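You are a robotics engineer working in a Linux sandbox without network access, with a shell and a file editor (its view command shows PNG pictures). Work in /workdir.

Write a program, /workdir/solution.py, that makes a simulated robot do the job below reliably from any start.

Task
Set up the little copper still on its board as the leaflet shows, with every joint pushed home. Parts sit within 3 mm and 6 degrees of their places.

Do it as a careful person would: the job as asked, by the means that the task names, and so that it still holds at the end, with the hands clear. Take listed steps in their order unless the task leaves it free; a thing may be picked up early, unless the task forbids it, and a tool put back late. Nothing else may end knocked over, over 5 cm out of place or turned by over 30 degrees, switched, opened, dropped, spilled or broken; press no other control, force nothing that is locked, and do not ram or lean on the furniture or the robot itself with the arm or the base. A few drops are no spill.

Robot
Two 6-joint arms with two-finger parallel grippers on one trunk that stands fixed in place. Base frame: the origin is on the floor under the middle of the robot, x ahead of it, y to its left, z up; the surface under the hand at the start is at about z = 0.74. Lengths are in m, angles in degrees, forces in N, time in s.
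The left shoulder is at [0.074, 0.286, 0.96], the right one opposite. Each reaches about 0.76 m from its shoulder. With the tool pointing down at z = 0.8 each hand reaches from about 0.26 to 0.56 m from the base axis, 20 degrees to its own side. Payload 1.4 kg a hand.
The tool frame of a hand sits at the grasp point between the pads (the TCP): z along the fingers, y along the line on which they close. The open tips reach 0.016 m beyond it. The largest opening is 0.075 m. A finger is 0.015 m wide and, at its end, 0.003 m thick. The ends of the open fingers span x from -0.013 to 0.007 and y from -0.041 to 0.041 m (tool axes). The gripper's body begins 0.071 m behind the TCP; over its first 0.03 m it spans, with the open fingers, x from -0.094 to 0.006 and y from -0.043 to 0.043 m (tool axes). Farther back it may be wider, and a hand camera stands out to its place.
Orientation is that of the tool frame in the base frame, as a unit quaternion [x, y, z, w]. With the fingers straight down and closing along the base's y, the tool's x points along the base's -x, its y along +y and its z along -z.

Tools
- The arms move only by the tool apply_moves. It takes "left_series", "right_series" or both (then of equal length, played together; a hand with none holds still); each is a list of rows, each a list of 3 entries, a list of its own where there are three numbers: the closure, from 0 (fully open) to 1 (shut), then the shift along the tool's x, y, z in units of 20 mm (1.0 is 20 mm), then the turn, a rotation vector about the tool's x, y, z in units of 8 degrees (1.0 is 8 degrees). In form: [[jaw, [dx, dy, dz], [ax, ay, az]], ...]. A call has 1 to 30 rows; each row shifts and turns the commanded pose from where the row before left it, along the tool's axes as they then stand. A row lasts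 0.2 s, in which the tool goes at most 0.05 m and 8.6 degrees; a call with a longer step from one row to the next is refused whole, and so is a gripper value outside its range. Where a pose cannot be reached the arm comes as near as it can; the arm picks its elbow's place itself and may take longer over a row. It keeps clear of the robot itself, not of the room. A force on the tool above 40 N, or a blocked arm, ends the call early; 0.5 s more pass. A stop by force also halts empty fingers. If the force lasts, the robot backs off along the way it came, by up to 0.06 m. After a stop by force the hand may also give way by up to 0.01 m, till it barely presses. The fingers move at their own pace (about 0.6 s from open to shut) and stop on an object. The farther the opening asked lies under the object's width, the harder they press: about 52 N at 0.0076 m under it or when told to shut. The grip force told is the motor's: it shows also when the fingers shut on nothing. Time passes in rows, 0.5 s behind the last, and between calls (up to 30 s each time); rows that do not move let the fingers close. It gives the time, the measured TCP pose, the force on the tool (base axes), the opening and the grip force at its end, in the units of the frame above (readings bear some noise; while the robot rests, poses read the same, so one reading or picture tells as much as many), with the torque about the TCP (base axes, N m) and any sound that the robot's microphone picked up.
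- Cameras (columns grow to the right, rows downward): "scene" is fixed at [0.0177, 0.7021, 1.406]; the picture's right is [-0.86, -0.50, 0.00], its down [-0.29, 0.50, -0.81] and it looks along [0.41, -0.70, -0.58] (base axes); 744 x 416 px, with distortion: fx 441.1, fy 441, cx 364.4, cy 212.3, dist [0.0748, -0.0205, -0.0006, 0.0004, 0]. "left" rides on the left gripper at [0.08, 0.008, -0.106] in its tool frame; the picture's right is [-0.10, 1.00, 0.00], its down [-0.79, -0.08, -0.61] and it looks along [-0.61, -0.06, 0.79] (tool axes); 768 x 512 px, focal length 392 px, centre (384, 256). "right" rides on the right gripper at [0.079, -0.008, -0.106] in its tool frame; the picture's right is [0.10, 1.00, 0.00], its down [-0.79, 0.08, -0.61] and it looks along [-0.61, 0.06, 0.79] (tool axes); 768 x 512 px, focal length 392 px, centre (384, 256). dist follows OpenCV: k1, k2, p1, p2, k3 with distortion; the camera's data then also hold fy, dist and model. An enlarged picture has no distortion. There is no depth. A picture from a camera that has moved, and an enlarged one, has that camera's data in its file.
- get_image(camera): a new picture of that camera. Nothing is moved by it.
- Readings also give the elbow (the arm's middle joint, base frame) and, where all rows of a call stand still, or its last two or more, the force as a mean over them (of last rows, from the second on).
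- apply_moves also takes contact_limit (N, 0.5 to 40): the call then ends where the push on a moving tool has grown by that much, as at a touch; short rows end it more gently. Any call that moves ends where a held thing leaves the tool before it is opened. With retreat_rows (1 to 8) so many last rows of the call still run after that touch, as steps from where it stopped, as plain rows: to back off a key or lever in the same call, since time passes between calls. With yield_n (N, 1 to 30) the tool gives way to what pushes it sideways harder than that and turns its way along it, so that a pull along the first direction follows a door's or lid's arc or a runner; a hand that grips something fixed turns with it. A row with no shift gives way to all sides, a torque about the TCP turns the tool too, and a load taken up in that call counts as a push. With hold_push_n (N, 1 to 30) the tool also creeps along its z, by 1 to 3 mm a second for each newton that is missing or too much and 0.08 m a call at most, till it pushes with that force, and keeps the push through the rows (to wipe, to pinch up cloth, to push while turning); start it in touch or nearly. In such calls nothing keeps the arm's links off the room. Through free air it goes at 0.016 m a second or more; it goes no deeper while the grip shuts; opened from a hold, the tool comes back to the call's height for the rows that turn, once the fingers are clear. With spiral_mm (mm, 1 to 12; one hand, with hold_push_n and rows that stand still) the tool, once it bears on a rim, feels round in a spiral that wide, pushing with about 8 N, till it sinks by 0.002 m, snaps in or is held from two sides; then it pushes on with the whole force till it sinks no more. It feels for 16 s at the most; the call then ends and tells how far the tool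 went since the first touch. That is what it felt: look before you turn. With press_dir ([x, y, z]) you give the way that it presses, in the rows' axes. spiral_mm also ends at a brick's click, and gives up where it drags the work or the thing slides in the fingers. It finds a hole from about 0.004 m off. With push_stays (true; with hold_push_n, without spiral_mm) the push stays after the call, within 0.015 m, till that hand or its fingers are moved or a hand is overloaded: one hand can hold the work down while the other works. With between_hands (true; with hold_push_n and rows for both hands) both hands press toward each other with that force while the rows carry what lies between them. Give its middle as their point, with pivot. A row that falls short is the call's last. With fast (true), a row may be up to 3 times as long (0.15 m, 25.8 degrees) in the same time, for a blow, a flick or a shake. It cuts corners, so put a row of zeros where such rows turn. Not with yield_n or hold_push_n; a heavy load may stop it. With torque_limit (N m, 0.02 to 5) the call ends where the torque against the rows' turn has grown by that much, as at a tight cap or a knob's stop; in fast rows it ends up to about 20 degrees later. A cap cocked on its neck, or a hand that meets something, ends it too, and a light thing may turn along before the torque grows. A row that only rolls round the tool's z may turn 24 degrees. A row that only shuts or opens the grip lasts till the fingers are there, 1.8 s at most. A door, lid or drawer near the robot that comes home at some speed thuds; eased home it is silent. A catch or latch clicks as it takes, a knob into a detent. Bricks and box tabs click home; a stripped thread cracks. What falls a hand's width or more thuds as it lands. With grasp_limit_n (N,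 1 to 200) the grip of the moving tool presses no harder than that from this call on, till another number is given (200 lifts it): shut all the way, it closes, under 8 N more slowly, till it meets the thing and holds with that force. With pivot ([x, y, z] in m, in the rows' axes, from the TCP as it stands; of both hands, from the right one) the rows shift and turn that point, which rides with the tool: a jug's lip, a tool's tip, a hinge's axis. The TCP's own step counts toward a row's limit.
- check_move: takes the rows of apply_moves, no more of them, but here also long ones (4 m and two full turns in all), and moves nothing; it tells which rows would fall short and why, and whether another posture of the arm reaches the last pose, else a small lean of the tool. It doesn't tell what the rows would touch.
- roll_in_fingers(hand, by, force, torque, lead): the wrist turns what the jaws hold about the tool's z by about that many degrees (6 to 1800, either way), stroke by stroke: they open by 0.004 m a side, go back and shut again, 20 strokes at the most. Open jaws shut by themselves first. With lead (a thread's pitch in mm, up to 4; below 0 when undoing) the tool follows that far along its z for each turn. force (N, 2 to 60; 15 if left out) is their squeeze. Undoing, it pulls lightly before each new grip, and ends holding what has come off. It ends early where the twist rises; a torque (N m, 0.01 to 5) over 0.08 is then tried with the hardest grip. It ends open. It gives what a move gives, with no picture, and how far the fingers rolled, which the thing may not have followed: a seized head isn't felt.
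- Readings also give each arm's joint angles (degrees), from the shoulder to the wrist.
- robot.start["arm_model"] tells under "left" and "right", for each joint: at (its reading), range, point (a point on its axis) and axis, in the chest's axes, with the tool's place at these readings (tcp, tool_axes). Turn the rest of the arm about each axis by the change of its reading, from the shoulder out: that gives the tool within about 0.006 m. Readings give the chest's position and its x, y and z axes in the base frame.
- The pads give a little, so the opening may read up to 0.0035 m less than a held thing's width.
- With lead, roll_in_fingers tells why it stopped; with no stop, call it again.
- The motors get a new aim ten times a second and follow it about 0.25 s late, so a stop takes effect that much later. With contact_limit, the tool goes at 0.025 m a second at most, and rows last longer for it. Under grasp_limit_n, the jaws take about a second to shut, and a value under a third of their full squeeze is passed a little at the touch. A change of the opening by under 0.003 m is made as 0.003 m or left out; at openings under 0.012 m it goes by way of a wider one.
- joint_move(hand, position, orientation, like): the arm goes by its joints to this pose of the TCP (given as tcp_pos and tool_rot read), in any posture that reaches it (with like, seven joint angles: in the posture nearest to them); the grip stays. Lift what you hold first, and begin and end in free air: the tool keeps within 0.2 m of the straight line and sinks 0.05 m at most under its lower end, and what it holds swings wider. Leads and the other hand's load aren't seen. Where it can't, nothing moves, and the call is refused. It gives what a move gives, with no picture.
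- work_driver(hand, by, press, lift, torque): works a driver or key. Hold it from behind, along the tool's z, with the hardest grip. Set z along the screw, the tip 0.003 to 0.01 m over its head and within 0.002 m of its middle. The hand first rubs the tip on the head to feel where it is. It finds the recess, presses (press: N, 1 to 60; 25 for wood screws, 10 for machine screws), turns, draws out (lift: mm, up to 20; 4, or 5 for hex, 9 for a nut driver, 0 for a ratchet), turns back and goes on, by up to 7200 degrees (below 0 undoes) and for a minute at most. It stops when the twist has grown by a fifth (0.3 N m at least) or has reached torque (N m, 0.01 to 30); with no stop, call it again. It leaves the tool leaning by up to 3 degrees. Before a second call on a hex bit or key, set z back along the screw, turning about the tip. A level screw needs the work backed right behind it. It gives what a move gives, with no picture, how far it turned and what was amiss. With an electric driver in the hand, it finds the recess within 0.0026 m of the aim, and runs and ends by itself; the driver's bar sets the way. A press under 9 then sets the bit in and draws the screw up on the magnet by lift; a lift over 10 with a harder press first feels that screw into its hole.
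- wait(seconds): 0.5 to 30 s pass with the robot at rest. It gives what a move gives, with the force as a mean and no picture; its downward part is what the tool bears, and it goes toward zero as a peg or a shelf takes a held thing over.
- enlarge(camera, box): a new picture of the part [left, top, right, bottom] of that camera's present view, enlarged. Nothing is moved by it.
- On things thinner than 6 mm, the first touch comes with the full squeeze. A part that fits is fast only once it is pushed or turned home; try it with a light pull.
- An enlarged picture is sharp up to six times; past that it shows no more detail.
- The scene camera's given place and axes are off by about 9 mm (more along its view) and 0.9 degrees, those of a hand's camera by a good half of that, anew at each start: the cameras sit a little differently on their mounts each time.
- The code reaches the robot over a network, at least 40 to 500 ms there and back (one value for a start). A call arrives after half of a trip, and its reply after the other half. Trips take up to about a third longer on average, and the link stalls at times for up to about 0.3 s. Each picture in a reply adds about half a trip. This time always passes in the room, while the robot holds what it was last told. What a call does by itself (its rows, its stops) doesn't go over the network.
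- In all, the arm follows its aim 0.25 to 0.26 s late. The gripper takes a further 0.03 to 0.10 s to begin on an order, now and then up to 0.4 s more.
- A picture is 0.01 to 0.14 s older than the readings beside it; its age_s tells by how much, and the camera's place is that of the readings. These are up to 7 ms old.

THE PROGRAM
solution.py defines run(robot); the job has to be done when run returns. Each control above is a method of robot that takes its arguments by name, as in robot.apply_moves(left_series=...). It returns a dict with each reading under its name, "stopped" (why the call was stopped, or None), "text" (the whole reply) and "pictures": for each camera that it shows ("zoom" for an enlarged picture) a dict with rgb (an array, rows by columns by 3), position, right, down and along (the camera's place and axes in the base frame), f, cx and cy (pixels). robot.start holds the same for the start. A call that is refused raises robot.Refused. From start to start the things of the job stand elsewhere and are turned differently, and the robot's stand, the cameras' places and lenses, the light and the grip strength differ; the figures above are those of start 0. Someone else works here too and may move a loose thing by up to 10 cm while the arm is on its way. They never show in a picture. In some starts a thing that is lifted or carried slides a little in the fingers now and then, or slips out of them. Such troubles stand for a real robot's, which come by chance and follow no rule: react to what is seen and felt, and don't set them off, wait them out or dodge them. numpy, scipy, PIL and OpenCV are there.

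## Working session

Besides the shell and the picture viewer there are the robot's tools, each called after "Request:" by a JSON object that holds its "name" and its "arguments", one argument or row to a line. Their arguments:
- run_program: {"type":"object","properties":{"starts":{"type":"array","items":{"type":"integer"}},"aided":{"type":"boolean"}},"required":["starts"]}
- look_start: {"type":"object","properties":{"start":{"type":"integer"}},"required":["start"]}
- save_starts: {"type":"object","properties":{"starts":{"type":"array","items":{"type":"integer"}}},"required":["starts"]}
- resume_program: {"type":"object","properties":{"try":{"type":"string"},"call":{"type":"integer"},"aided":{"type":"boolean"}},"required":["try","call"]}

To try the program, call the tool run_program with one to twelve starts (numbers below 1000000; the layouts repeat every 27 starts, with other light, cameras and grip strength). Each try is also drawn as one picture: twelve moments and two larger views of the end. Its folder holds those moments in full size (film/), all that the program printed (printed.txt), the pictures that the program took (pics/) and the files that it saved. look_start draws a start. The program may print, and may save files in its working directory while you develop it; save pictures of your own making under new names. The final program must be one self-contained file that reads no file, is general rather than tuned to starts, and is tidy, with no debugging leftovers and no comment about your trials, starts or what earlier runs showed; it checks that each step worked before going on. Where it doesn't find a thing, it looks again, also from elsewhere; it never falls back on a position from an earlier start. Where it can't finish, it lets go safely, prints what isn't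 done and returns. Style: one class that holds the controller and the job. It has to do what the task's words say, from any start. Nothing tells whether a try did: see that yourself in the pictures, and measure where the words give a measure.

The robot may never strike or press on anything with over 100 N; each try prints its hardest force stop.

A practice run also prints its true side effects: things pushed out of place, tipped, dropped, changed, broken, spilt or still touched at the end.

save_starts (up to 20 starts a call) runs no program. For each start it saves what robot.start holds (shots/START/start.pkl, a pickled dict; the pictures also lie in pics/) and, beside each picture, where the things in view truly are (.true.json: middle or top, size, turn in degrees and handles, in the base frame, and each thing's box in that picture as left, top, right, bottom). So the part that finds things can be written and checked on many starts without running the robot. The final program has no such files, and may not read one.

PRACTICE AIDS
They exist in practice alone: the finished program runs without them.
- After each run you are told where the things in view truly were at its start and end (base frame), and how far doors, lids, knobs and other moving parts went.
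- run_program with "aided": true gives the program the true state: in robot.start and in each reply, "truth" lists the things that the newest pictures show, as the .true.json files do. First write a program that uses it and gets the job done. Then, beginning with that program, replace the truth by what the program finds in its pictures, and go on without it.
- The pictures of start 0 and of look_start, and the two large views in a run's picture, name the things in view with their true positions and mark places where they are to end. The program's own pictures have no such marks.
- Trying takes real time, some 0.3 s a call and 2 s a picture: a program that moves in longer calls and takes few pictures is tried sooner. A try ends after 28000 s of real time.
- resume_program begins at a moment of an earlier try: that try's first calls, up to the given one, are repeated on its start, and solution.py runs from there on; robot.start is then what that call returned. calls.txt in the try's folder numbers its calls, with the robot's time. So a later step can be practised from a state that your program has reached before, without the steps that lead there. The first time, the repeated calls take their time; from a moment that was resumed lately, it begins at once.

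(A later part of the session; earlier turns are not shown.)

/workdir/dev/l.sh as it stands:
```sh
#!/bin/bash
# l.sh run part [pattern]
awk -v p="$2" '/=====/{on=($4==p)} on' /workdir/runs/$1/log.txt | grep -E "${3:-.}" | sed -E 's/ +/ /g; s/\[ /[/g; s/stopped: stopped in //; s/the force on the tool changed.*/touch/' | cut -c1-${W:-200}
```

```bash
cd /workdir/dev; W=250 ./l.sh 020_start46 neck "plan|TROUBLE|grip|pads|REFOUND|way|in hand" | head -50; echo; W=200 ./l.sh 020_start35 cup "." | head -3; grep -E "missing|shares|finds" ../runs/020_start35/log.txt | head -12 | cut -c1-330
```

```text
[675 954s] plan neck right seat cost 7.63 grasp [46. 0. 38.96] w 12 pad [-6. 0. -0.] tilt 53 q [-47. 52. 99. 76. 64. 110.] -> [51. 47. 63. 64. 143. -7.] goal [0.41 -0.07 0.9 ] lean 0
[689 1000s] gripped neck width 10.9 of 12.0 [1.13 -0.65 0.51 0.38 -0.35 -3.56]
[691 1002s] grip change [-1.15 0.43 4.41] [-1.56 -6.87 1.54] sd [1.76 0.69 1.26] [1.52 1.92 0.34] TRUE(691) neck rel [-270.01 -210.37] z [31. 114.] tilt 13 yaw -179.0 est [-266.62 -212.38] lean 5.7
[691 1002s] on the pads [-6. 0. -0.] -> [-4.96 -1.23 1.18]
[691 1002s] way neck low_way 25 heights [39 44 50 45 41 39 37 35 35]
[697 1010s] TROUBLE put_down the right hand did not get to its place
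[697 1010s] TROUBLE put_down no free way for the right hand
[697 1010s] way neck low_way 48 heights [45 78 82 76 70 62 54 45 35]
[703 1045s] TROUBLE put_down the right hand did not get to its place
[703 1045s] way neck low_way 164 heights [70 34 43 111 156 129 45 37 35]
[711 1078s] TROUBLE put_down the right hand did not get to its place
[711 1078s] TROUBLE put_down no free way for the right hand
[711 1078s] way neck low_way 48 heights [35 26 28 29 29 29 29 27 35]
[715 1084s] grip change [-0.65 0.03 0.52] [-0.19 0.19 -0.12] sd [1.65 0.68 1.22] [1.52 1.66 0.31] TRUE(715) neck rel [228.57 343.35] z [21. 104.] tilt 13 yaw -179.0 est [228.58 345.64] lean 5.7
[715 1084s] way neck low_way 2 heights [33 33 33 33 33 33 33 33 35]
[744 1147s] REFOUND neck [342.64 315.7 746.2 ] lean 90 TRUE(744) neck rel [241.1 349.45] z [-1. 14.] tilt 90 yaw 180.0 est [242.31 350.67] lean 89.7
[744 1147s] plan neck left seat cost 5.76 grasp [0. 0. 46.] w 12 pad [-3. 0.07 12. ] tilt 9 q [-12. 39. 108. 41. 91. -3.] -> [58. 33. 135. -78. 111. -81.] goal [0.41 -0.07 0.9 ] lean 0
[756 1171s] gripped neck width 10.9 of 12.0 [-0.45 2.48 0.93 16.23 4.31 -1.78]
[758 1172s] grip change [2.25 1.1 0.45] [0.17 -0.54 0.97] sd [0.25 0.09 1.22] [1.82 0.48 0.38] TRUE(758) neck rel [242.41 352.33] z [25. 42.] tilt 90 yaw 179.0 est [241.72 354.5 ] lean 91.3
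[758 1172s] on the pads [-3. 0.07 12. ] -> [-1.75 0.98 13.41]
[758 1172s] plan neck left seat cost 4.87 grasp [0. 0. 46.] w 12 pad [-1.75 0.98 13.41] tilt 8 q [-13. 34. 108. 45. 89. -3.] -> [59. 33. 135. -79. 113. -81.] goal [0.41 -0.07 0.9 ] lean 0
[758 1172s] way neck low_way 95 heights [25 24 28 26 24 28 47 171 191]
[771 1199s] grip change [-0.22 -0.05 -0.67] [-1.24 1.43 -0.35] sd [0.09 0.06 0.18] [0.16 0.12 0.09] TRUE(771) neck rel [2.14 -0.63] z [192. 266.] tilt 1 yaw 45.0 est [1.1 -0.22] lean 1.2
[782 1209s] grip change [0.05 0.02 -0.38] [0.06 0.27 -0.02] sd [0.09 0.06 0.2 ] [0.15 0.13 0.09] TRUE(782) neck rel [0.68 0.73] z [171. 244.] tilt 0 yaw 43.0 est [-0.37 0.74] lean 0.4
[795 1221s] grip change [-0.08 0.03 -0.13] [-0.07 -0.08 -0.07] sd [0.12 0.07 0.28] [0.22 0.15 0.11] TRUE(795) neck rel [0.68 0.73] z [156. 230.] tilt 1 yaw 44.0 est [-0.78 0.71] lean 0.4

[50 106s] ===== cup (resume at call 50)
[50 106s] plan cup right seat cost 0.27 grasp [0. 0. 36.] w 40 pad [-6. 0. -0.] tilt 5 q [-25. 33. 110. 30. 89. 2.] -> [59. 46. 81. 46. 90. 2.] goal [0.27 0.07 0.76] lean 0
[52 142s] sag None [-0.05 -1.22 0.56 -0.14 -0.14 -0.05]
[50 106s] finds stand 0.92(0) block 0.80(0) block 0.80(0) furna 0.73(0) therm 0.71(0) pipe  0.68(0) pipe  0.51(0) worm 0.50(0) sieve 0.47(0) dome 0.46(0) cup 0.44(0) burne 0.42(0) boile 0.41(0) tub 0.39(0) pipe  0.36(0) therm 0.30(0)
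[50 106s] shares board 15043/0.87 stand 3839/0.92 block 1101/0.87 furna 6078/0.78 therm 1155/0.73 pipe  3254/0.93 worm 759/0.66 sieve 2116/0.75 dome 3849/0.73 cup 2824/0.69 burne 1546/0.78 boile 7651/0.77 tub 5193/0.74 neck 3114/0.61
[50 106s] finds 
[50 106s] shares board 15062/0.87 stand 3837/0.92 block 1101/0.87 furna 6084/0.78 therm 1155/0.73 pipe  3256/0.93 worm 759/0.66 sieve 2117/0.76 dome 3875/0.73 cup 2820/0.69 burne 1547/0.79 boile 7628/0.77 tub 5196/0.74 neck 3118/0.61
[50 106s] finds 
[50 106s] shares board 15065/0.87 stand 3837/0.92 block 1101/0.87 furna 6082/0.78 therm 1155/0.73 pipe  3256/0.93 worm 758/0.66 sieve 2117/0.76 dome 3880/0.73 cup 2820/0.70 burne 1547/0.79 boile 7628/0.77 tub 5188/0.74 neck 3118/0.61
[50 106s] missing [] lost set()
[362 640s] finds 0.91(0) 0.91(0) 0.91(0) 0.91(0) 0.91(0)
[374 656s] finds 0.94(0)
[384 673s] finds 0.62(1) 0.62(1) 0.61(1) 0.61(1) 0.60(2) 0.60(1) 0.58(2) 0.58(2) 0.58(2) 0.55(0) 0.42(29) 0.41(28)
[396 691s] finds 0.71(0) 0.71(0) 0.70(0) 0.70(0) 0.70(0) 0.70(0) 0.70(0) 0.70(0) 0.69(0) 0.68(0) 0.22(28) 0.18(27)
[405 711s] finds 0.51(0) 0.50(0) 0.49(0) 0.49(0) 0.49(0) 0.46(2) 0.44(2) 0.44(2) 0.41(7) 0.39(3) 0.36(7) 0.36(7)
```

```bash
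cd /workdir/dev; grep -nE "look [0-9]+ |surprise|=====|plan " ../runs/020_start35/log.txt | awk -F'[][ ]' '$2>=325 && $2<=362' | cut -c1-230 | sed -E 's/ +/ /g'; echo;  grep -nE "look [0-9]+ |surprise|=====|plan " ../runs/020_start44/log.txt | awk -F'[][ ]' '$2>=150 && $2<=178' | cut -c1-230 | sed -E 's/ +/ /g'
```

```text
215:[332 589s] look 38 ['left', 'right'] boar:1232/0.78 stan:1790/0.67 furn:2392/0.82 pipe:719/0.90 dome:161/0.76 burn:353/0.76 boil:384/0.64 tub:4527/0.83 neck:614/0.83
216:[332 589s] left surprise [0.55 0.18 0.01] [-0.06 0.07 0.06] F [-0.1 -0.5 -0.1] w 0.0
217:[332 589s] right surprise [ 0.05 -0.06 -0.4 ] [-0.09 0.01 0.06] F [ 1.1 0.7 -2.9] w 5.6
222:[346 606s] look 39 ['left', 'right'] boar:1457/0.79 stan:1372/0.72 furn:2317/0.82 pipe:664/0.89 dome:191/0.84 cup:63/0.96 burn:312/0.78 boil:311/0.72 tub:4443/0.81 neck:572/0.83
223:[346 606s] left surprise [-0.05 0.12 0.04] [-0.04 0.02 0.06] F [-0.1 -0.4 -0.3] w 0.0
224:[346 606s] right surprise [ 0.39 -0.74 0.2 ] [0.07 0.01 0.01] F [-1. -0.7 -2.7] w 5.6
227:[352 612s] look 40 ['left', 'right'] boar:601/0.82 stan:585/0.46 furn:1617/0.81 pipe:675/0.90 siev:189/0.77 dome:153/0.75 burn:312/0.68 boil:178/0.72 tub:4569/0.81 neck:578/0.83
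228:[352 612s] left surprise [ 0.21 -0.14 -0.03] [-0.02 0.01 0.06] F [ 0.2 -0.1 0.6] w 0.0
229:[352 612s] right surprise [-0.59 0.44 0.18] [-0.09 0.08 0. ] F [-1.2 0.3 -0.9] w 15.5
232:[352 612s] ===== boiler (resume at call 352)
234:[356 628s] look 41 ['right'] boar:90/0.99 pipe:345/0.78 dome:357/0.62 neck:269/0.65
235:[356 628s] right surprise [-0.5 -0.28 -0.28] [-0.27 0.1 -0.01] F [ 0.8 -0.1 0.6] w 0.0
237:[359 634s] look 42 ['right'] pipe:470/0.87 neck:268/0.73
238:[359 634s] right surprise [-0.36 -0.11 0.15] [0.03 0.05 0.02] F [-0.7 0.2 2.1] w 0.0
240:[362 640s] look 43 ['right'] boar:350/0.88 furn:264/0.80 pipe:248/0.95 dome:325/0.66 boil:361/0.70 neck:292/0.53
241:[362 640s] right surprise [-0.18 0.42 0.3 ] [ 0.01 -0.06 0.22] F [-2.5 1.7 -1.1] w 0.0

87:[158 271s] look 14 ['left', 'right'] boar:5035/0.85 burn:2208/0.82 furn:25/0.71 stan:236/0.68 tub:647/0.49 cup:568/0.55
88:[158 271s] left surprise [-0.15 0.02 0.04] [ 0.01 0.01 -0.04] F [-0.2 -0.2 0.2] w 0.0
89:[158 271s] right surprise [-1.04 -0.07 -0.91] [-0.09 -0.02 -0.01] F [-2.8 -1.4 -0.1] w 42.6
92:[164 276s] look 15 ['left', 'right'] boar:5411/0.84 burn:2482/0.84 furn:25/0.71 stan:237/0.65 tub:647/0.48 boil:41/0.79 cup:569/0.54
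93:[164 276s] left surprise [-0.03 -0. 0.06] [ 0.03 -0.01 -0.03] F [-1.2 -0.6 -0.2] w 0.0
94:[164 276s] right surprise [-0.34 0.23 -0.78] [-0.11 0.04 0.08] F [ 1.3 1.5 -1.1] w 55.5
97:[164 276s] ===== stand (resume at call 164)
99:[170 290s] look 16 ['left'] boar:1315/0.70 burn:177/0.57 tub:438/0.58 boil:790/0.60 siev:335/0.68 cup:290/0.56
100:[170 290s] left surprise [-1.35 -0.47 -1.78] [-0.04 -0.06 -0.05] F [ 1.7 -1.3 -0.8] w 0.0
102:[173 294s] look 17 ['left'] boar:1140/0.65 pipe:103/0.52 worm:132/0.53 burn:162/0.58 furn:430/0.70 stan:72/0.77 tub:122/0.57 boil:641/0.13 siev:216/0.79 neck:137/0.56 cup:302/0.57
103:[173 294s] left surprise [-0.69 -0.66 -0.24] [0.14 0. 0.06] F [-0.1 0.1 0.6] w 0.0
105:[176 298s] look 18 ['left'] boar:971/0.76 burn:163/0.57 furn:451/0.80 stan:260/0.77 tub:368/0.51 siev:344/0.83
106:[176 298s] left surprise [-0.63 0.9 0.22] [-0.09 -0.19 0.35] F [ 2.5 -0.3 1.3] w 0.0
```

```bash
cd /workdir/dev; grep -E "look [0-9]+ " ../runs/020_start35/log.txt | grep -E "(bloc|ther|worm):[0-9]+/0\.[0-3]" | cut -c1-230 | head -5;  grep -E "look [0-9]+ " ../runs/020_start44/log.txt | grep -E "(dome|boil):[0-9]+/0\.[0-3]" | cut -c1-230 | head -5
```

```text
[74 180s] look 4 ['left', 'right'] boar:7086/0.84 stan:267/0.82 furn:314/0.91 ther:393/0.59 pipe:65/0.93 worm:35/0.20 dome:108/0.68 cup:2582/0.61 boil:525/0.58 neck:27/0.76
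[91 200s] look 6 ['left', 'right'] boar:6010/0.85 stan:108/0.50 furn:284/0.91 pipe:44/0.78 worm:40/0.37 dome:113/0.65 cup:2505/0.63 boil:518/0.64 neck:78/0.80
[111 225s] look 8 ['left', 'right'] boar:6257/0.84 stan:142/0.61 furn:364/0.93 ther:112/0.73 pipe:162/0.93 worm:29/0.34 dome:115/0.62 cup:3829/0.54 boil:507/0.59
[225 410s] look 24 ['left', 'right'] boar:3516/0.89 stan:4435/0.85 furn:333/0.87 ther:394/0.77 pipe:369/0.96 worm:93/0.35 dome:377/0.71 cup:2071/0.85 burn:301/0.68 boil:106/0.38 tub:334/0.55 neck:138/0.79
[321 576s] look 37 ['left', 'right'] boar:969/0.77 stan:2163/0.76 bloc:113/0.02 furn:2660/0.82 ther:454/0.25 pipe:772/0.91 worm:199/0.01 dome:248/0.82 cup:33/0.91 burn:398/0.69 boil:412/0.63 tub:4024/0.79 neck:662/0.87
[126 241s] look 11 ['left', 'right'] boar:6508/0.83 burn:2435/0.81 furn:41/0.76 stan:242/0.69 tub:647/0.49 dome:122/0.16 cup:664/0.54
[173 294s] look 17 ['left'] boar:1140/0.65 pipe:103/0.52 worm:132/0.53 burn:162/0.58 furn:430/0.70 stan:72/0.77 tub:122/0.57 boil:641/0.13 siev:216/0.79 neck:137/0.56 cup:302/0.57
```

View /workdir/runs/020_start35/look037.jpg

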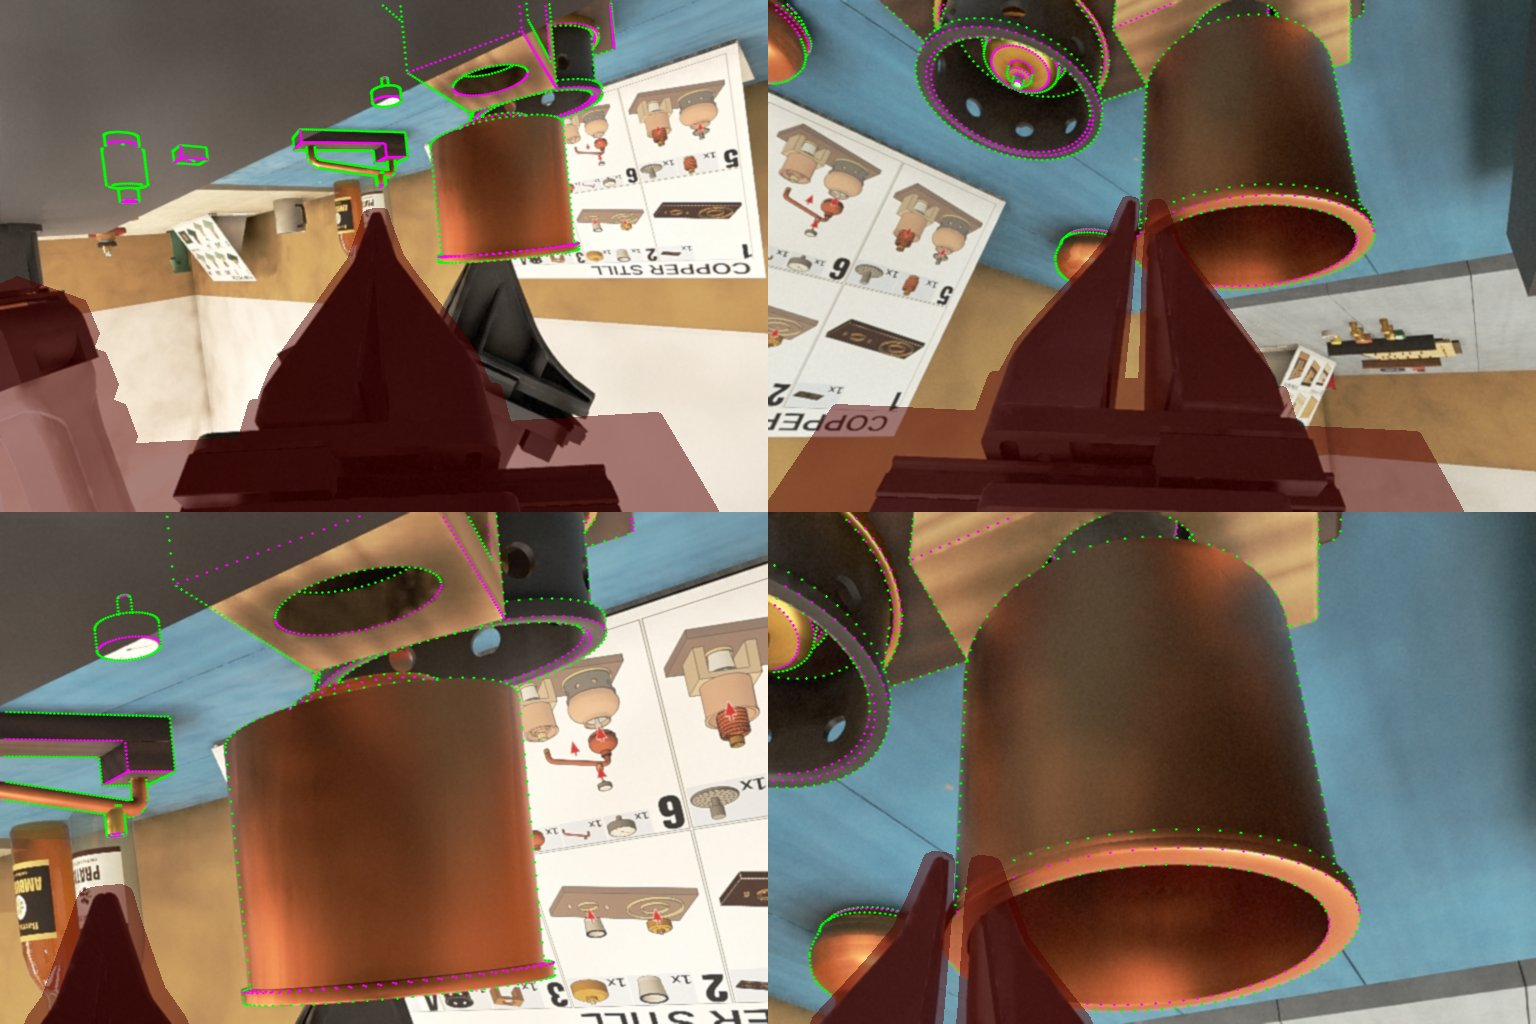

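```bash
cd /workdir; cat src/40_vision.py
```

```text
# ---------------------------------------------------------------- pictures

def spread(shift, lean, height=None, yaw=None):
    return np.diag(np.square([shift, shift, height or shift, lean, lean, yaw or lean]))


def body(frame, prior=None, parent=None):
    """A pose that a fit may change. mean is where it is expected and prior the covariance of that,
    both in the frame of the parent body if there is one. Without a prior it is fixed."""
    mean = frame.copy() if parent is None else inverse(parent.pose) @ frame
    return Rec(pose=frame.copy(), mean=mean, prior=prior, parent=parent, cov=prior)


def altered(record, **changes):
    return Rec(**{**vars(record), **changes})


def camera_pose(picture):
    axes = np.column_stack([picture["right"], picture["down"], picture["along"]])
    return pose(Rotation.from_matrix(axes).as_matrix(), picture["position"])


def make_view(picture, carrier, mount=np.eye(4)):
    """A picture made ready for fitting; its camera sits at mount on the body carrier."""
    rgb = np.asarray(picture["rgb"])
    image = cv2.GaussianBlur(rgb.astype(np.float32), (0, 0), 0.7)
    red, green, blue = cv2.split(cv2.GaussianBlur(image, (0, 0), 0.6))
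    bluish = np.minimum((blue - red) / (blue + red + 30), 1.6 * (green - red) / (green + red + 30))
    table = bluish > 0.15
    usual, bright = (np.median(bluish[table]), np.median(blue[table])) if table.mean() > 0.02 else (0.3, 130.0)
    table = np.clip((bluish / usual - 0.25) / 0.3, 0, 1) * np.clip((blue / bright - 0.25) / 0.15, 0, 1)
    return Rec(image=np.uint16(image * 256), table=table.astype(np.float32), size=np.array(rgb.shape[1::-1]), f=picture["f"],
               centre=np.array([picture["cx"], picture["cy"]]) - 0.5, carrier=carrier, mount=mount,
               hidden=np.zeros(rgb.shape[:2], np.uint8), screens=[], slack=None)


def lens_of(view):
    return view.carrier.pose @ view.mount


def project(view, points):
    local = apply(inverse(lens_of(view)), points)
    return view.centre + view.f * local[..., :2] / np.maximum(local[..., 2:], 1e-4), local[..., 2]


def sight(view, pixels):
    """Directions, in the base frame, of the lines of sight through pixels."""
    rays = np.c_[(np.reshape(pixels, (-1, 2)) - view.centre) / view.f, np.ones(np.size(pixels) // 2)]
    return unit(rays @ lens_of(view)[:3, :3].T)


def on_level(view, pixels, height):
    rays, eye = sight(view, pixels), lens_of(view)[:3, 3]
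    return eye + rays * ((height - eye[2]) / np.minimum(rays[:, 2], -1e-3))[:, None]


def in_picture(view, pixels, depth, border=3):
    inside = (depth > 0.02) & (pixels >= border).all(-1) & (pixels < view.size - border - 1).all(-1)
    at = np.clip(pixels, 0, view.size - 1).astype(int)
    return inside & (view.hidden[at[..., 1], at[..., 0]] == 0)


def cover(view, mask, points, radius=0.0):
    """Paints into the mask the convex outline of points, or of balls of that radius round them."""
    local = apply(inverse(lens_of(view)), points)
    if radius:
        local = (local[:, None] + radius * BALL).reshape(-1, 3)
    if local[:, 2].max() > 0.01:
        pixels = view.centre + view.f * local[:, :2] / np.maximum(local[:, 2:], 0.01)
        cv2.fillConvexPoly(mask, cv2.convexHull(np.int32(np.clip(pixels, -9000, 9000))), 1)


def visible_edges(view, name, frame, others=()):
    """The model edges of a thing that the view shows; others are (name, pose, margin) that may hide them."""
    shape, eye = shape_of(name), lens_of(view)[:3, 3]
    points, normals, lengths, trust, rim = outline_of(shape, apply(inverse(frame), eye[None])[0])
    world = apply(frame, points)
    keep = np.flatnonzero((lengths > 0) & in_picture(view, *project(view, world)))
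    start = world[keep] + 0.3 * MM * rim[keep, None] * (normals[keep] @ frame[:3, :3].T)
    for other, place, margin in [(name, frame, -0.25 * MM), *others, *view.screens]:
        other = shape_of(other)
        middle = apply(place, other.middle[None])[0]
        if len(keep) and (norm(np.cross(middle - eye, unit(start - eye))) < other.radius + margin).any():
            free = ~blocked(other, place, start, eye, margin)
            keep, start = keep[free], start[free]
    return Rec(name=name, index=keep, points=points[keep], normals=normals[keep], lengths=lengths[keep],
               trust=trust[keep], rim=rim[keep])


def edges_in_view(view, edges, frame):
    """Pixels, normals in the picture and lengths in pixels of model edges."""
    world = apply(frame, edges.points)
    pixels, depth = project(view, world)
    normal = unit((edges.normals @ frame[:3, :3].T @ lens_of(view)[:3, :3])[:, :2])
    return pixels, normal, edges.lengths * view.f / np.maximum(depth, 0.02)


def pick(image, pixels):
    flat = pixels.reshape(len(pixels), -1, 2).astype(np.float32)
    out = cv2.remap(image, flat, None, cv2.INTER_LINEAR, borderMode=cv2.BORDER_REPLICATE)
    return out.reshape(pixels.shape[:-1] + image.shape[2:])


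def find_edges(view, pixels, normal, rim, reach):
    """Looks across each model edge for the picture's edge: its offset in pixels and how clear it is."""
    half = int(np.ceil(2.5 * reach)) + 3
    across = np.arange(-half, half + 1.0)
    tangent = normal[:, ::-1] * (1, -1)
    grid = (pixels[:, None, None] + across[:, None, None] * normal[:, None, None]
            + np.array([-2.0, 0.0, 2.0])[:, None] * tangent[:, None, None])
    strip = pick(view.image, grid) / np.float32(256)
    line = strip.mean(2)
    step = norm(line[:, 2:] - line[:, :-2])
    askew = norm(strip[:, 1:-1, 2] - strip[:, 1:-1, 0]) / 2
    floor = 4 + 0.045 * norm(line[:, 1:-1])
    clear = np.clip(step ** 2 - 3 * askew ** 2, 0, None) / (step ** 2 + floor ** 2)
    table = pick(view.table, grid[:, :, 1])
    inner, outer = table[:, :-4], table[:, 4:]
    clear = clear[:, 1:-1] * np.where(rim[:, None], (1 - 0.85 * inner) * (1 + 0.7 * np.clip(outer - inner, 0, 1)), 1 - 0.7 * inner * outer)
    left, middle, right = step[:, :-2], step[:, 1:-1], step[:, 2:]
    offset = across[2:-2] + np.clip(0.5 * (left - right) / np.minimum(left - 2 * middle + right, -1e-6), -0.5, 0.5)
    merit = clear * ((middle >= left) & (middle > right)) * np.exp(-0.5 * (offset / reach) ** 2)
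    best = (merit * (middle / (middle.max(1, keepdims=True) + 1e-6)) ** 0.3).argmax(1)
    rows = np.arange(len(best))
    return offset[rows, best], np.minimum(clear[rows, best], 1.3) * (merit[rows, best] > 0)


def grain_of(view, blur):
    """The direction of the picture's edges at doubled angle, and its table share, both blurred."""
    image = view.image / np.float32(256)
    gx, gy = (cv2.Sobel(image, cv2.CV_32F, *order) / 4 for order in ((1, 0), (0, 1)))
    xx, yy, xy = dot(gx, gx), dot(gy, gy), dot(gx, gy)
    scale = (xx + yy + (6 + 0.06 * np.sqrt(dot(image, image))) ** 2) / max(1.0, blur / 1.3)
    return Rec(blur=blur, image=cv2.GaussianBlur(np.dstack([(xx - yy) / scale, 2 * xy / scale, view.table]), (0, 0), blur))


def match_scores(view, grain, pixels, normal, weight, rim):
    """How well model edges lie on the picture's edges, for each of several placings of them."""
    here, normal = pick(grain.image, pixels), np.broadcast_to(normal, pixels.shape)
    nx, ny = normal[..., 0], normal[..., 1]
    score = here[..., 0] * (nx * nx - ny * ny) + here[..., 1] * 2 * nx * ny
    if rim.any():
        inner, outer = (pick(grain.image, pixels[:, rim] + side * (1.5 + grain.blur) * normal[:, rim])[..., 2] for side in (-1, 1))
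        score[:, rim] += 0.5 * outer * (1 - inner) - 0.5 * inner
    return (score * in_picture(view, pixels, 1.0, 0)) @ weight / (weight.sum() + 1e-9)


def shift_scores(view, name, frames, shifts):
    """The same for a thing at each of the frames, moved by each in its row of shifts."""
    grain, scores = grain_of(view, 2), np.zeros(shifts.shape[:2])
    bare = altered(view, hidden=0 * view.hidden, screens=[])
    for frame, row, score in zip(frames, shifts, scores):
        middle = shifted(frame, row.mean(0))
        edges = visible_edges(bare, name, middle)
        if len(edges.index) >= 10:
            some = slice(None, None, max(1, len(edges.index) // 120))
            pixels, _ = project(view, apply(frame, edges.points[some]) + row[:, None])
            normal = edges_in_view(view, edges, middle)[1]
            score[:] = match_scores(view, grain, pixels, normal[some], (edges.lengths * edges.trust)[some], edges.rim[some])
    return scores


def best_shift(view, pixels, normal, weight, rim, reach, blur):
    """The shift within reach (pixels) that lays model edges best on the picture's."""
    every = max(1, len(pixels) // 350)
    pixels, *edges = (a[::every] for a in (pixels, normal, weight, rim))
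    best = np.zeros(2)
    for blur in sorted({blur, min(blur, 2), 1}, reverse=True):
        span = np.arange(-int(reach / blur + 1), int(reach / blur + 1) + 1) * float(blur)
        shifts = np.stack(np.meshgrid(span, span), -1).reshape(-1, 2)
        shifts = shifts[norm(shifts) <= reach + blur]
        scores = match_scores(view, grain_of(view, blur), pixels + best + shifts[:, None], *edges)
        best, reach = best + shifts[(scores - 0.03 * (norm(shifts) / (reach + blur)) ** 2).argmax()], 1.5 * blur
    return best


def edge_rows(view, edges, frame, reach):
    """One equation for each edge found: its slope in the base frame, its offset and its weight."""
    pixels, normal, length = edges_in_view(view, edges, frame)
    offset, clear = find_edges(view, pixels, normal, edges.rim, reach)
    world = apply(frame, edges.points)
    depth = np.maximum(project(view, world)[1], 0.02)
    slope = np.c_[normal * view.f, -dot(normal, pixels - view.centre)] / depth[:, None] @ lens_of(view)[:3, :3].T
    noise = np.hypot(0.35, 0.12 * MM * view.f / depth)
    share = np.minimum(length / 6, 1) * edges.trust
    return Rec(world=world, slope=slope, offset=offset, noise=noise, share=share, clear=clear,
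               weight=share * clear / noise ** 2 / 6)


def in_sight(view, name, frame):
    """Whether a thing may reach into the picture."""
    shape = shape_of(name)
    pixel, depth = project(view, apply(frame, shape.middle[None]))
    reach = 1.5 * view.f * shape.radius / max(depth[0] - shape.radius, 0.01)
    return depth[0] > -shape.radius and (pixel > -reach).all() and (pixel < view.size + reach).all()


def prior_rows(free, slot):
    """The normal equations of what is expected of the free bodies."""
    matrix, vector = np.zeros((6 * len(free),) * 2), np.zeros(6 * len(free))
    for b in free:
        slope, expected, axes = np.zeros((6, 6 * len(free))), b.mean, np.eye(6)
        slope[:, slot[id(b)]] = np.eye(6)
        if b.parent is not None:
            expected, axes = b.parent.pose @ b.mean, np.kron(np.eye(2), b.parent.pose[:3, :3])
            if id(b.parent) in slot:
                slope[:, slot[id(b.parent)]] = -carried(b.pose[:3, 3] - b.parent.pose[:3, 3])
        weighted = slope.T @ axes @ np.linalg.inv(b.prior) @ axes.T
        matrix += weighted @ slope
        vector += weighted @ difference(expected, b.pose)
    return matrix, vector


def fit(views, things, reaches, others=None):
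    """Moves the free bodies of views and things till the model edges lie on the pictures' edges.

    things and others map names to bodies; the others only hide. The edges are sought within each of reaches
    (pixels) in turn. Gives, for each view's number and name, the length (pixels) of edge that should show
    and the share of it that was found in its place.
    """
    bodies = {id(b): b for b in [view.carrier for view in views] + list(things.values())}
    free = [b for b in bodies.values() if b.prior is not None]
    slot = {id(b): slice(6 * i, 6 * i + 6) for i, b in enumerate(free)}
    shown, support = {}, {}
    for count, reach in enumerate(reaches):
        rows = []
        for k, view in enumerate(views):
            if count in (0, len(reaches) // 2):
                near = {n: b for n, b in {**(others or {}), **things}.items() if in_sight(view, n, b.pose)}
                for name in [n for n in near if n in things]:
                    screens = [(n, b.pose, 0.2 * MM) for n, b in near.items() if n != name]
                    shown[k, name] = visible_edges(view, name, things[name].pose, screens)
            for name, thing in things.items():
                if (k, name) in shown and len(shown[k, name].index) > 3:
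                    row = edge_rows(view, shown[k, name], thing.pose, reach)
                    row.key, row.columns, parts = (k, name), [], [np.zeros((len(row.offset), 0))]
                    for b, sign in ((thing, 1), (view.carrier, -1)):
                        if id(b) in slot:
                            row.columns += range(slot[id(b)].start, slot[id(b)].stop)
                            parts.append(sign * np.c_[row.slope, np.cross(row.world - b.pose[:3, 3], row.slope)])
                    row.jacobian = np.hstack(parts)
                    rows.append(row)
        expected, step = prior_rows(free, slot), np.zeros(6 * len(free))
        for _ in range(3):
            matrix, vector = (a.copy() for a in expected)
            for row in rows:
                miss = (row.offset - row.jacobian @ step[row.columns]) / np.maximum(0.6 * reach, 1.3 * row.noise)
                weighted = row.jacobian.T * (row.weight / (1 + miss ** 2) ** 2)
                matrix[np.ix_(row.columns, row.columns)] += weighted @ row.jacobian
                vector[row.columns] += weighted @ row.offset
            step = np.linalg.solve(matrix, vector)
        for b in free:
            b.pose = nudged(b.pose, step[slot[id(b)]])
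    cov = np.linalg.inv(matrix)
    for b in free:
        b.cov = cov[slot[id(b)], slot[id(b)]]
        if id(b.parent) in slot:
            link = np.zeros((6, len(cov)))
            link[:, slot[id(b)]], link[:, slot[id(b.parent)]] = np.eye(6), -carried(b.pose[:3, 3] - b.parent.pose[:3, 3])
            axes = np.kron(np.eye(2), b.parent.pose[:3, :3])
            b.cov = axes.T @ link @ cov @ link.T @ axes
    for row in rows:
        hit = (abs(row.offset - row.jacobian @ step[row.columns]) < 0.4 + 1.5 * row.noise) * np.minimum(row.clear * 2, 1)
        support[row.key] = (6 * row.share.sum(), row.share @ hit / row.share.sum())
    return support


def backing(support, name=None):
    """Of a fit's result: the length of a thing's edges that should show, and the share found."""
    length, share = np.array([(1e-6, 0.0)] + [v for key, v in support.items() if name in (None, key[1])]).T
    return length.sum(), length @ share / length.sum()


def aim(view, things, reach, blur):
    """Turns the view's camera so that the things, all together, fall best on the picture's edges."""
    parts = []
    for name, thing in things.items():
        if in_sight(view, name, thing.pose):
            edges = visible_edges(view, name, thing.pose)
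            parts.append((*edges_in_view(view, edges, thing.pose), edges.trust, edges.rim))
    if sum(len(part[0]) for part in parts) > 10:
        pixels, normal, length, trust, rim = (np.concatenate(a) for a in zip(*parts))
        shift = best_shift(view, pixels, normal, length * trust, rim, reach, blur)
        lens, middle = lens_of(view), pixels.mean(0)
        lens[:3, :3] = swing(sight(view, middle + shift)[0], sight(view, middle)[0]) @ lens[:3, :3]
        view.carrier.pose = lens @ inverse(view.mount)
```

```bash
cd /workdir; cat src/30_geom.py
```

```text
# ---------------------------------------------------------------- poses

def norm(v):
    return np.linalg.norm(v, axis=-1)


def unit(v):
    return v / (np.linalg.norm(v, axis=-1, keepdims=True) + 1e-12)


def dot(a, b):
    return np.einsum("...i,...i->...", a, b)


def turn(vector):
    return Rotation.from_rotvec(np.reshape(vector, (-1, 3))).as_matrix().reshape(np.shape(vector)[:-1] + (3, 3))


def rotvec(matrix):
    return Rotation.from_matrix(matrix).as_rotvec()


def rot(axis, angle):
    """Rotation matrices about axis 0, 1 or 2, for one angle or an array of them."""
    angle = np.asarray(angle, float)
    out = np.zeros(angle.shape + (3, 3))
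    a, b = (axis + 1) % 3, (axis + 2) % 3
    out[..., axis, axis] = 1
    out[..., a, a] = out[..., b, b] = np.cos(angle)
    out[..., b, a] = np.sin(angle)
    out[..., a, b] = -np.sin(angle)
    return out


def pose(rotation=np.eye(3), position=(0.0, 0.0, 0.0)):
    rotation, position = np.asarray(rotation, float), np.asarray(position, float)
    out = np.zeros(np.broadcast_shapes(rotation.shape[:-2], position.shape[:-1]) + (4, 4))
    out[..., :3, :3], out[..., :3, 3], out[..., 3, 3] = rotation, position, 1
    return out


def inverse(frame):
    back = np.swapaxes(frame[..., :3, :3], -1, -2)
    return pose(back, -np.einsum("...ij,...j->...i", back, frame[..., :3, 3]))


def apply(frame, points):
    return points @ np.swapaxes(frame[..., :3, :3], -1, -2) + frame[..., None, :3, 3]


def shifted(frame, offset):
    return pose(frame[..., :3, :3], frame[..., :3, 3] + offset)


def nudged(frame, step):
    """The frame shifted and turned about its own origin, along the base's axes."""
    return pose(turn(step[..., 3:]) @ frame[..., :3, :3], frame[..., :3, 3] + step[..., :3])


def difference(frame, other):
    """The step by which nudged() takes other to frame."""
    return np.r_[frame[:3, 3] - other[:3, 3], rotvec(frame[:3, :3] @ other[:3, :3].T)]


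def carried(offset):
    """The matrix that gives, for a step of a frame, the step of a frame fixed to it at this offset."""
    return np.block([[np.eye(3), np.cross(np.eye(3), offset).T], [np.zeros((3, 3)), np.eye(3)]])


def swing(a, b):
    """The smallest rotation that takes direction a to direction b."""
    axis = np.cross(a, b)
    return turn(unit(axis if norm(axis) > 1e-9 else np.roll(a, 1)) * np.arctan2(norm(axis), a @ b))


def thinned(points, spacing):
    return points[np.unique(np.round(points / spacing), axis=0, return_index=True)[1]]


def standing(x, y, yaw=0.0, height=0.0):
    return pose(rot(2, yaw), (x, y, TABLE_Z + height))


def yaw_of(frame):
    return np.arctan2(frame[..., 1, 0], frame[..., 0, 0])


def lean_of(frame):
    return np.arccos(np.clip(frame[..., 2, 2], -1, 1))


def wrap(angle):
    return (angle + np.pi) % (2 * np.pi) - np.pi


# ---------------------------------------------------------------- shapes

def lathe_edges(centre, outline, rounding, kind, spacing):
    """Edge samples of a turned piece: its circular edges, and circles that carry its contour."""
    creases, contours = [], []
    corner = np.array(outline, float)
    side = np.roll(corner, -1, 0) - corner
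    normal = unit(np.c_[side[:, 1], -side[:, 0]])
    for i, (r, z) in enumerate(corner):
        if kind == "hole" and r > corner[:, 0].min() + 0.5:
            continue
        before, after = normal[i - 1], normal[i]
        if r > 0:
            bend = np.arctan2(before[0] * after[1] - before[1] * after[0], before @ after)
            radius = rounding if bend > 0 else 0.0
            middle = (r, z) - radius * (before + after) / (1 + before @ after)
            phi = np.linspace(0, 2 * np.pi, max(12, int(2 * np.pi * r / spacing)), endpoint=False)
            out = np.c_[np.cos(phi), np.sin(phi), 0 * phi]
            lift = lambda v: v[0] * out + v[1] * UP
            inner = 0.0 if kind == "coil" else np.clip(abs(bend) / DEG / 60 - 0.4, 0, 1) * (1.0 if bend > 0 else 0.5)
            creases.append(np.c_[lift(middle) + (*centre, 0), np.cross(UP, out), lift(before), lift(after),
                                 np.tile([radius, 2 * np.pi * r / len(phi), inner, bend > 0], (len(phi), 1))])
        if after[0] > 0.05 and kind != "hole":
            count = max(1, int(norm(side[i]) / spacing + 0.5))
            for k in range(count):
                r_k, z_k = corner[i] + side[i] * (k + 0.5) / count
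                contours.append([*centre, z_k, *UP, r_k, *after, norm(side[i]) / count])
    return creases, contours


def hull_edges(hull, rounding, spacing):
    creases = []
    for i, (face, others) in enumerate(zip(hull.simplices, hull.neighbors)):
        for k, j in enumerate(others):
            before, after = hull.equations[i, :3], hull.equations[j, :3]
            if j > i and before @ after < 0.9999:
                a, b = hull.points[np.delete(face, k)]
                count = max(1, int(norm(b - a) / spacing))
                along = a + np.outer((np.arange(count) + 0.5) / count, b - a)
                inner = 0.5 * (before @ after < 0.8) / (1 + rounding)
                creases.append(np.c_[along - rounding * (before + after) / (1 + before @ after), np.tile(
                    [*unit(b - a), *before, *after, rounding, norm(b - a) / count, inner, 1], (count, 1))])
    return creases


@lru_cache(None)
def lathe_field(outline):
    """Signed distance to a turned piece, over radius and height, in cells of 0.25 mm."""
    corner = np.array(outline, float)
    low = corner[:, 1].min() - 4
    mask = np.zeros((int(4 * (corner[:, 1].max() + 4 - low)), int(4 * (corner[:, 0].max() + 4))), np.uint8)
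    cv2.fillPoly(mask, [np.int32(np.round((corner - (0, low)) * 64))], 1, shift=4)
    field = [cv2.distanceTransform(m, cv2.DIST_L2, cv2.DIST_MASK_PRECISE) for m in (1 - mask, mask)]
    return low, (field[0] - field[1] + mask) / 4


def piece_distance(piece, p):
    if piece[0] == "hull":
        return (p @ piece[1][:, :3].T + piece[1][:, 3]).max(-1)
    if piece[0] == "tube":
        line = np.array([(x, 0, z) for x, z in piece[1]])
        best = np.inf
        for a, b in zip(line, line[1:]):
            along = np.clip((p - a) @ (b - a) / ((b - a) @ (b - a)), 0, 1)
            best = np.minimum(best, norm(p - a - along[..., None] * (b - a)))
        return best - piece[2]
    r = np.hypot(p[..., 0] - piece[1][0], p[..., 1] - piece[1][1])
    if piece[0] == "hole":
        return r - piece[2][0][0]
    low, field = lathe_field(tuple(piece[2]))
    row, column = (p[..., 2] - low) * 4, r * 4
    row_in, column_in = np.clip(row, 0, field.shape[0] - 1), np.minimum(column, field.shape[1] - 1)
    return field[(row_in + 0.5).astype(int), (column_in + 0.5).astype(int)] + np.hypot(row - row_in, column - column_in) / 4


def distance(shape, points):
    """Signed distance (m) of points, given in the shape's own frame, from its surface."""
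    best = np.inf
    for piece in shape.pieces:
        d = piece_distance(piece, points / MM)
        best = np.maximum(best, -d) if piece[0] == "hole" else np.minimum(best, d)
    return best * MM


def build_shape(spec):
    pieces, found = [], []
    for piece in spec:
        kind, contours, corners = piece[0], [], None
        if kind == "box":
            corners = [(x, y, z) for x, y, z in np.stack(np.meshgrid(*zip(piece[1], piece[2])), -1).reshape(-1, 3)]
        if kind in ("box", "hull"):
            hull = ConvexHull(np.array(corners or piece[1], float))
            creases = hull_edges(hull, piece[-1], max(2.5, np.ptp(hull.points, axis=0).max() / 60))
            piece = ("hull", np.unique(hull.equations.round(6), axis=0))
        elif kind == "tube":
            line, creases = np.array([(x, 0, z) for x, z in piece[1]]), []
            for a, b in zip(line, line[1:]):
                count = max(1, int(norm(b - a) / 2.5))
                contours += [[*(a + (b - a) * (k + 0.5) / count), *unit(b - a), piece[2], 1, 0, norm(b - a) / count]
                             for k in range(count)]
        else:
            widest = max(r for r, _ in piece[2])
            creases, contours = lathe_edges(*piece[1:], kind, float(np.clip(widest / 12, 1.5, 4)))
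        pieces.append(piece)
        found.append((np.vstack(creases or [np.zeros((0, 16))]), np.reshape(contours, (-1, 10)), 0.15 if kind == "coil" else 1.0))
    creases, contours = [], []
    for i, (crease, contour, trust) in enumerate(found):
        edge = crease[:, :3] + crease[:, 12:13] * unit(crease[:, 6:9] + crease[:, 9:12])
        bare = np.ones(len(crease), bool)
        for j, other in enumerate(pieces):
            if j != i and other[0] != "hole" and pieces[i][0] != "hole":
                bare &= piece_distance(other, edge) > 0.4
        creases.append(np.c_[crease[bare], np.full(bare.sum(), trust)])
        contours.append(np.c_[contour, np.full(len(contour), trust)])
    creases, contours = np.vstack(creases), np.vstack(contours)
    creases[:, [0, 1, 2, 12, 13]] *= MM
    contours[:, [0, 1, 2, 6, 9]] *= MM
    skin = creases[:, :3] + creases[:, 12:13] * unit(creases[:, 6:9] + creases[:, 9:12])
    phi = np.linspace(0, 2 * np.pi, 16, endpoint=False)[:, None, None]
    across = unit(np.cross(contours[:, 3:6], (0, 1, 0)))
    hoops = contours[:, :3] + contours[:, 6:7] * (np.cos(phi) * across + np.sin(phi) * (0, 1, 0))
    skin = np.vstack([skin, hoops.reshape(-1, 3)])
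    low, high = skin.min(0), skin.max(0)
    return Rec(pieces=pieces, creases=creases, contours=contours, skin=skin, coarse=thinned(skin, 8 * MM),
               low=low, high=high, middle=(low + high) / 2, radius=norm(skin - (low + high) / 2).max())


@lru_cache(None)
def shape_of(name):
    return build_shape(SHAPES[name])


def outline_of(shape, eye):
    """The edges that a shape offers to an eye in its own frame, hidden ones included.

    Gives points, normals across the edge, lengths as seen (0 for no edge), trust, and which are contours.
    """
    c = shape.creases
    ray = unit(eye - c[:, :3])
    across = np.cross(c[:, 3:6], ray)
    seen = norm(across) * c[:, 13]
    outward = unit(c[:, 6:9] + c[:, 9:12])
    across = unit(across) * np.sign(dot(across, outward) + 1e-12)[:, None]
    front1, front2 = dot(c[:, 6:9], ray), dot(c[:, 9:12], ray)
    rim = ((front1 > 0) != (front2 > 0)) & (c[:, 15] > 0)
    trust = np.where(rim, 1.0, c[:, 14] * ((front1 > 0) & (front2 > 0))) * c[:, 16]
    points = [c[:, :3] + c[:, 12:13] * np.where(rim[:, None], across, outward)]
    normals, lengths, trusts, rims = [across], [seen * (trust > 0)], [trust], [rim]
    c = shape.contours
    axis, to_eye = c[:, 3:6], eye - c[:, :3]
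    height = dot(to_eye, axis)
    flat = to_eye - height[:, None] * axis
    cos = (c[:, 6] - c[:, 8] / c[:, 7] * height) / (norm(flat) + 1e-12)
    for sign in (1, -1):
        out = cos[:, None] * unit(flat) + sign * np.sqrt(np.clip(1 - cos ** 2, 0, 1))[:, None] * np.cross(axis, unit(flat))
        points.append(c[:, :3] + c[:, 6:7] * out)
        normals.append(c[:, 7:8] * out + c[:, 8:9] * axis)
        slope = c[:, 7:8] * axis - c[:, 8:9] * out
        lengths.append(c[:, 9] * (abs(cos) < 1) * np.maximum(norm(np.cross(slope, unit(to_eye))), 0.3))
        trusts.append(c[:, 10])
        rims.append(np.ones(len(c), bool))
    return np.vstack(points), np.vstack(normals), np.concatenate(lengths), np.concatenate(trusts), np.concatenate(rims)


def blocked(shape, frame, points, eye, margin):
    """Which of the lines of sight from the points to the eye run through the shape."""
    back = inverse(frame)
    points, eye = apply(back, points), apply(back, eye[None])[0]
    ray, reach = unit(eye - points), norm(eye - points)
    ray = np.where(abs(ray) < 1e-9, 1e-9, ray)
    pad = max(margin, 0) + MM
    ends = np.stack([(shape.low - pad - points) / ray, (shape.high + pad - points) / ray])
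    at, stop = np.maximum(ends.min(0).max(1), MM), np.minimum(ends.max(0).min(1), reach)
    hit = np.zeros(len(points), bool)
    todo = np.flatnonzero(at < stop)
    while len(todo):
        steps = at[todo, None] + np.arange(6) * 1.2 * MM
        d = distance(shape, points[todo, None] + steps[..., None] * ray[todo, None]) - margin
        hit[todo] = d.min(1) < 0
        at[todo] = steps[:, -1] + np.maximum(d[:, -1] * 0.7, 1.2 * MM)
        todo = todo[~hit[todo] & (at[todo] < stop[todo])]
    return hit
```

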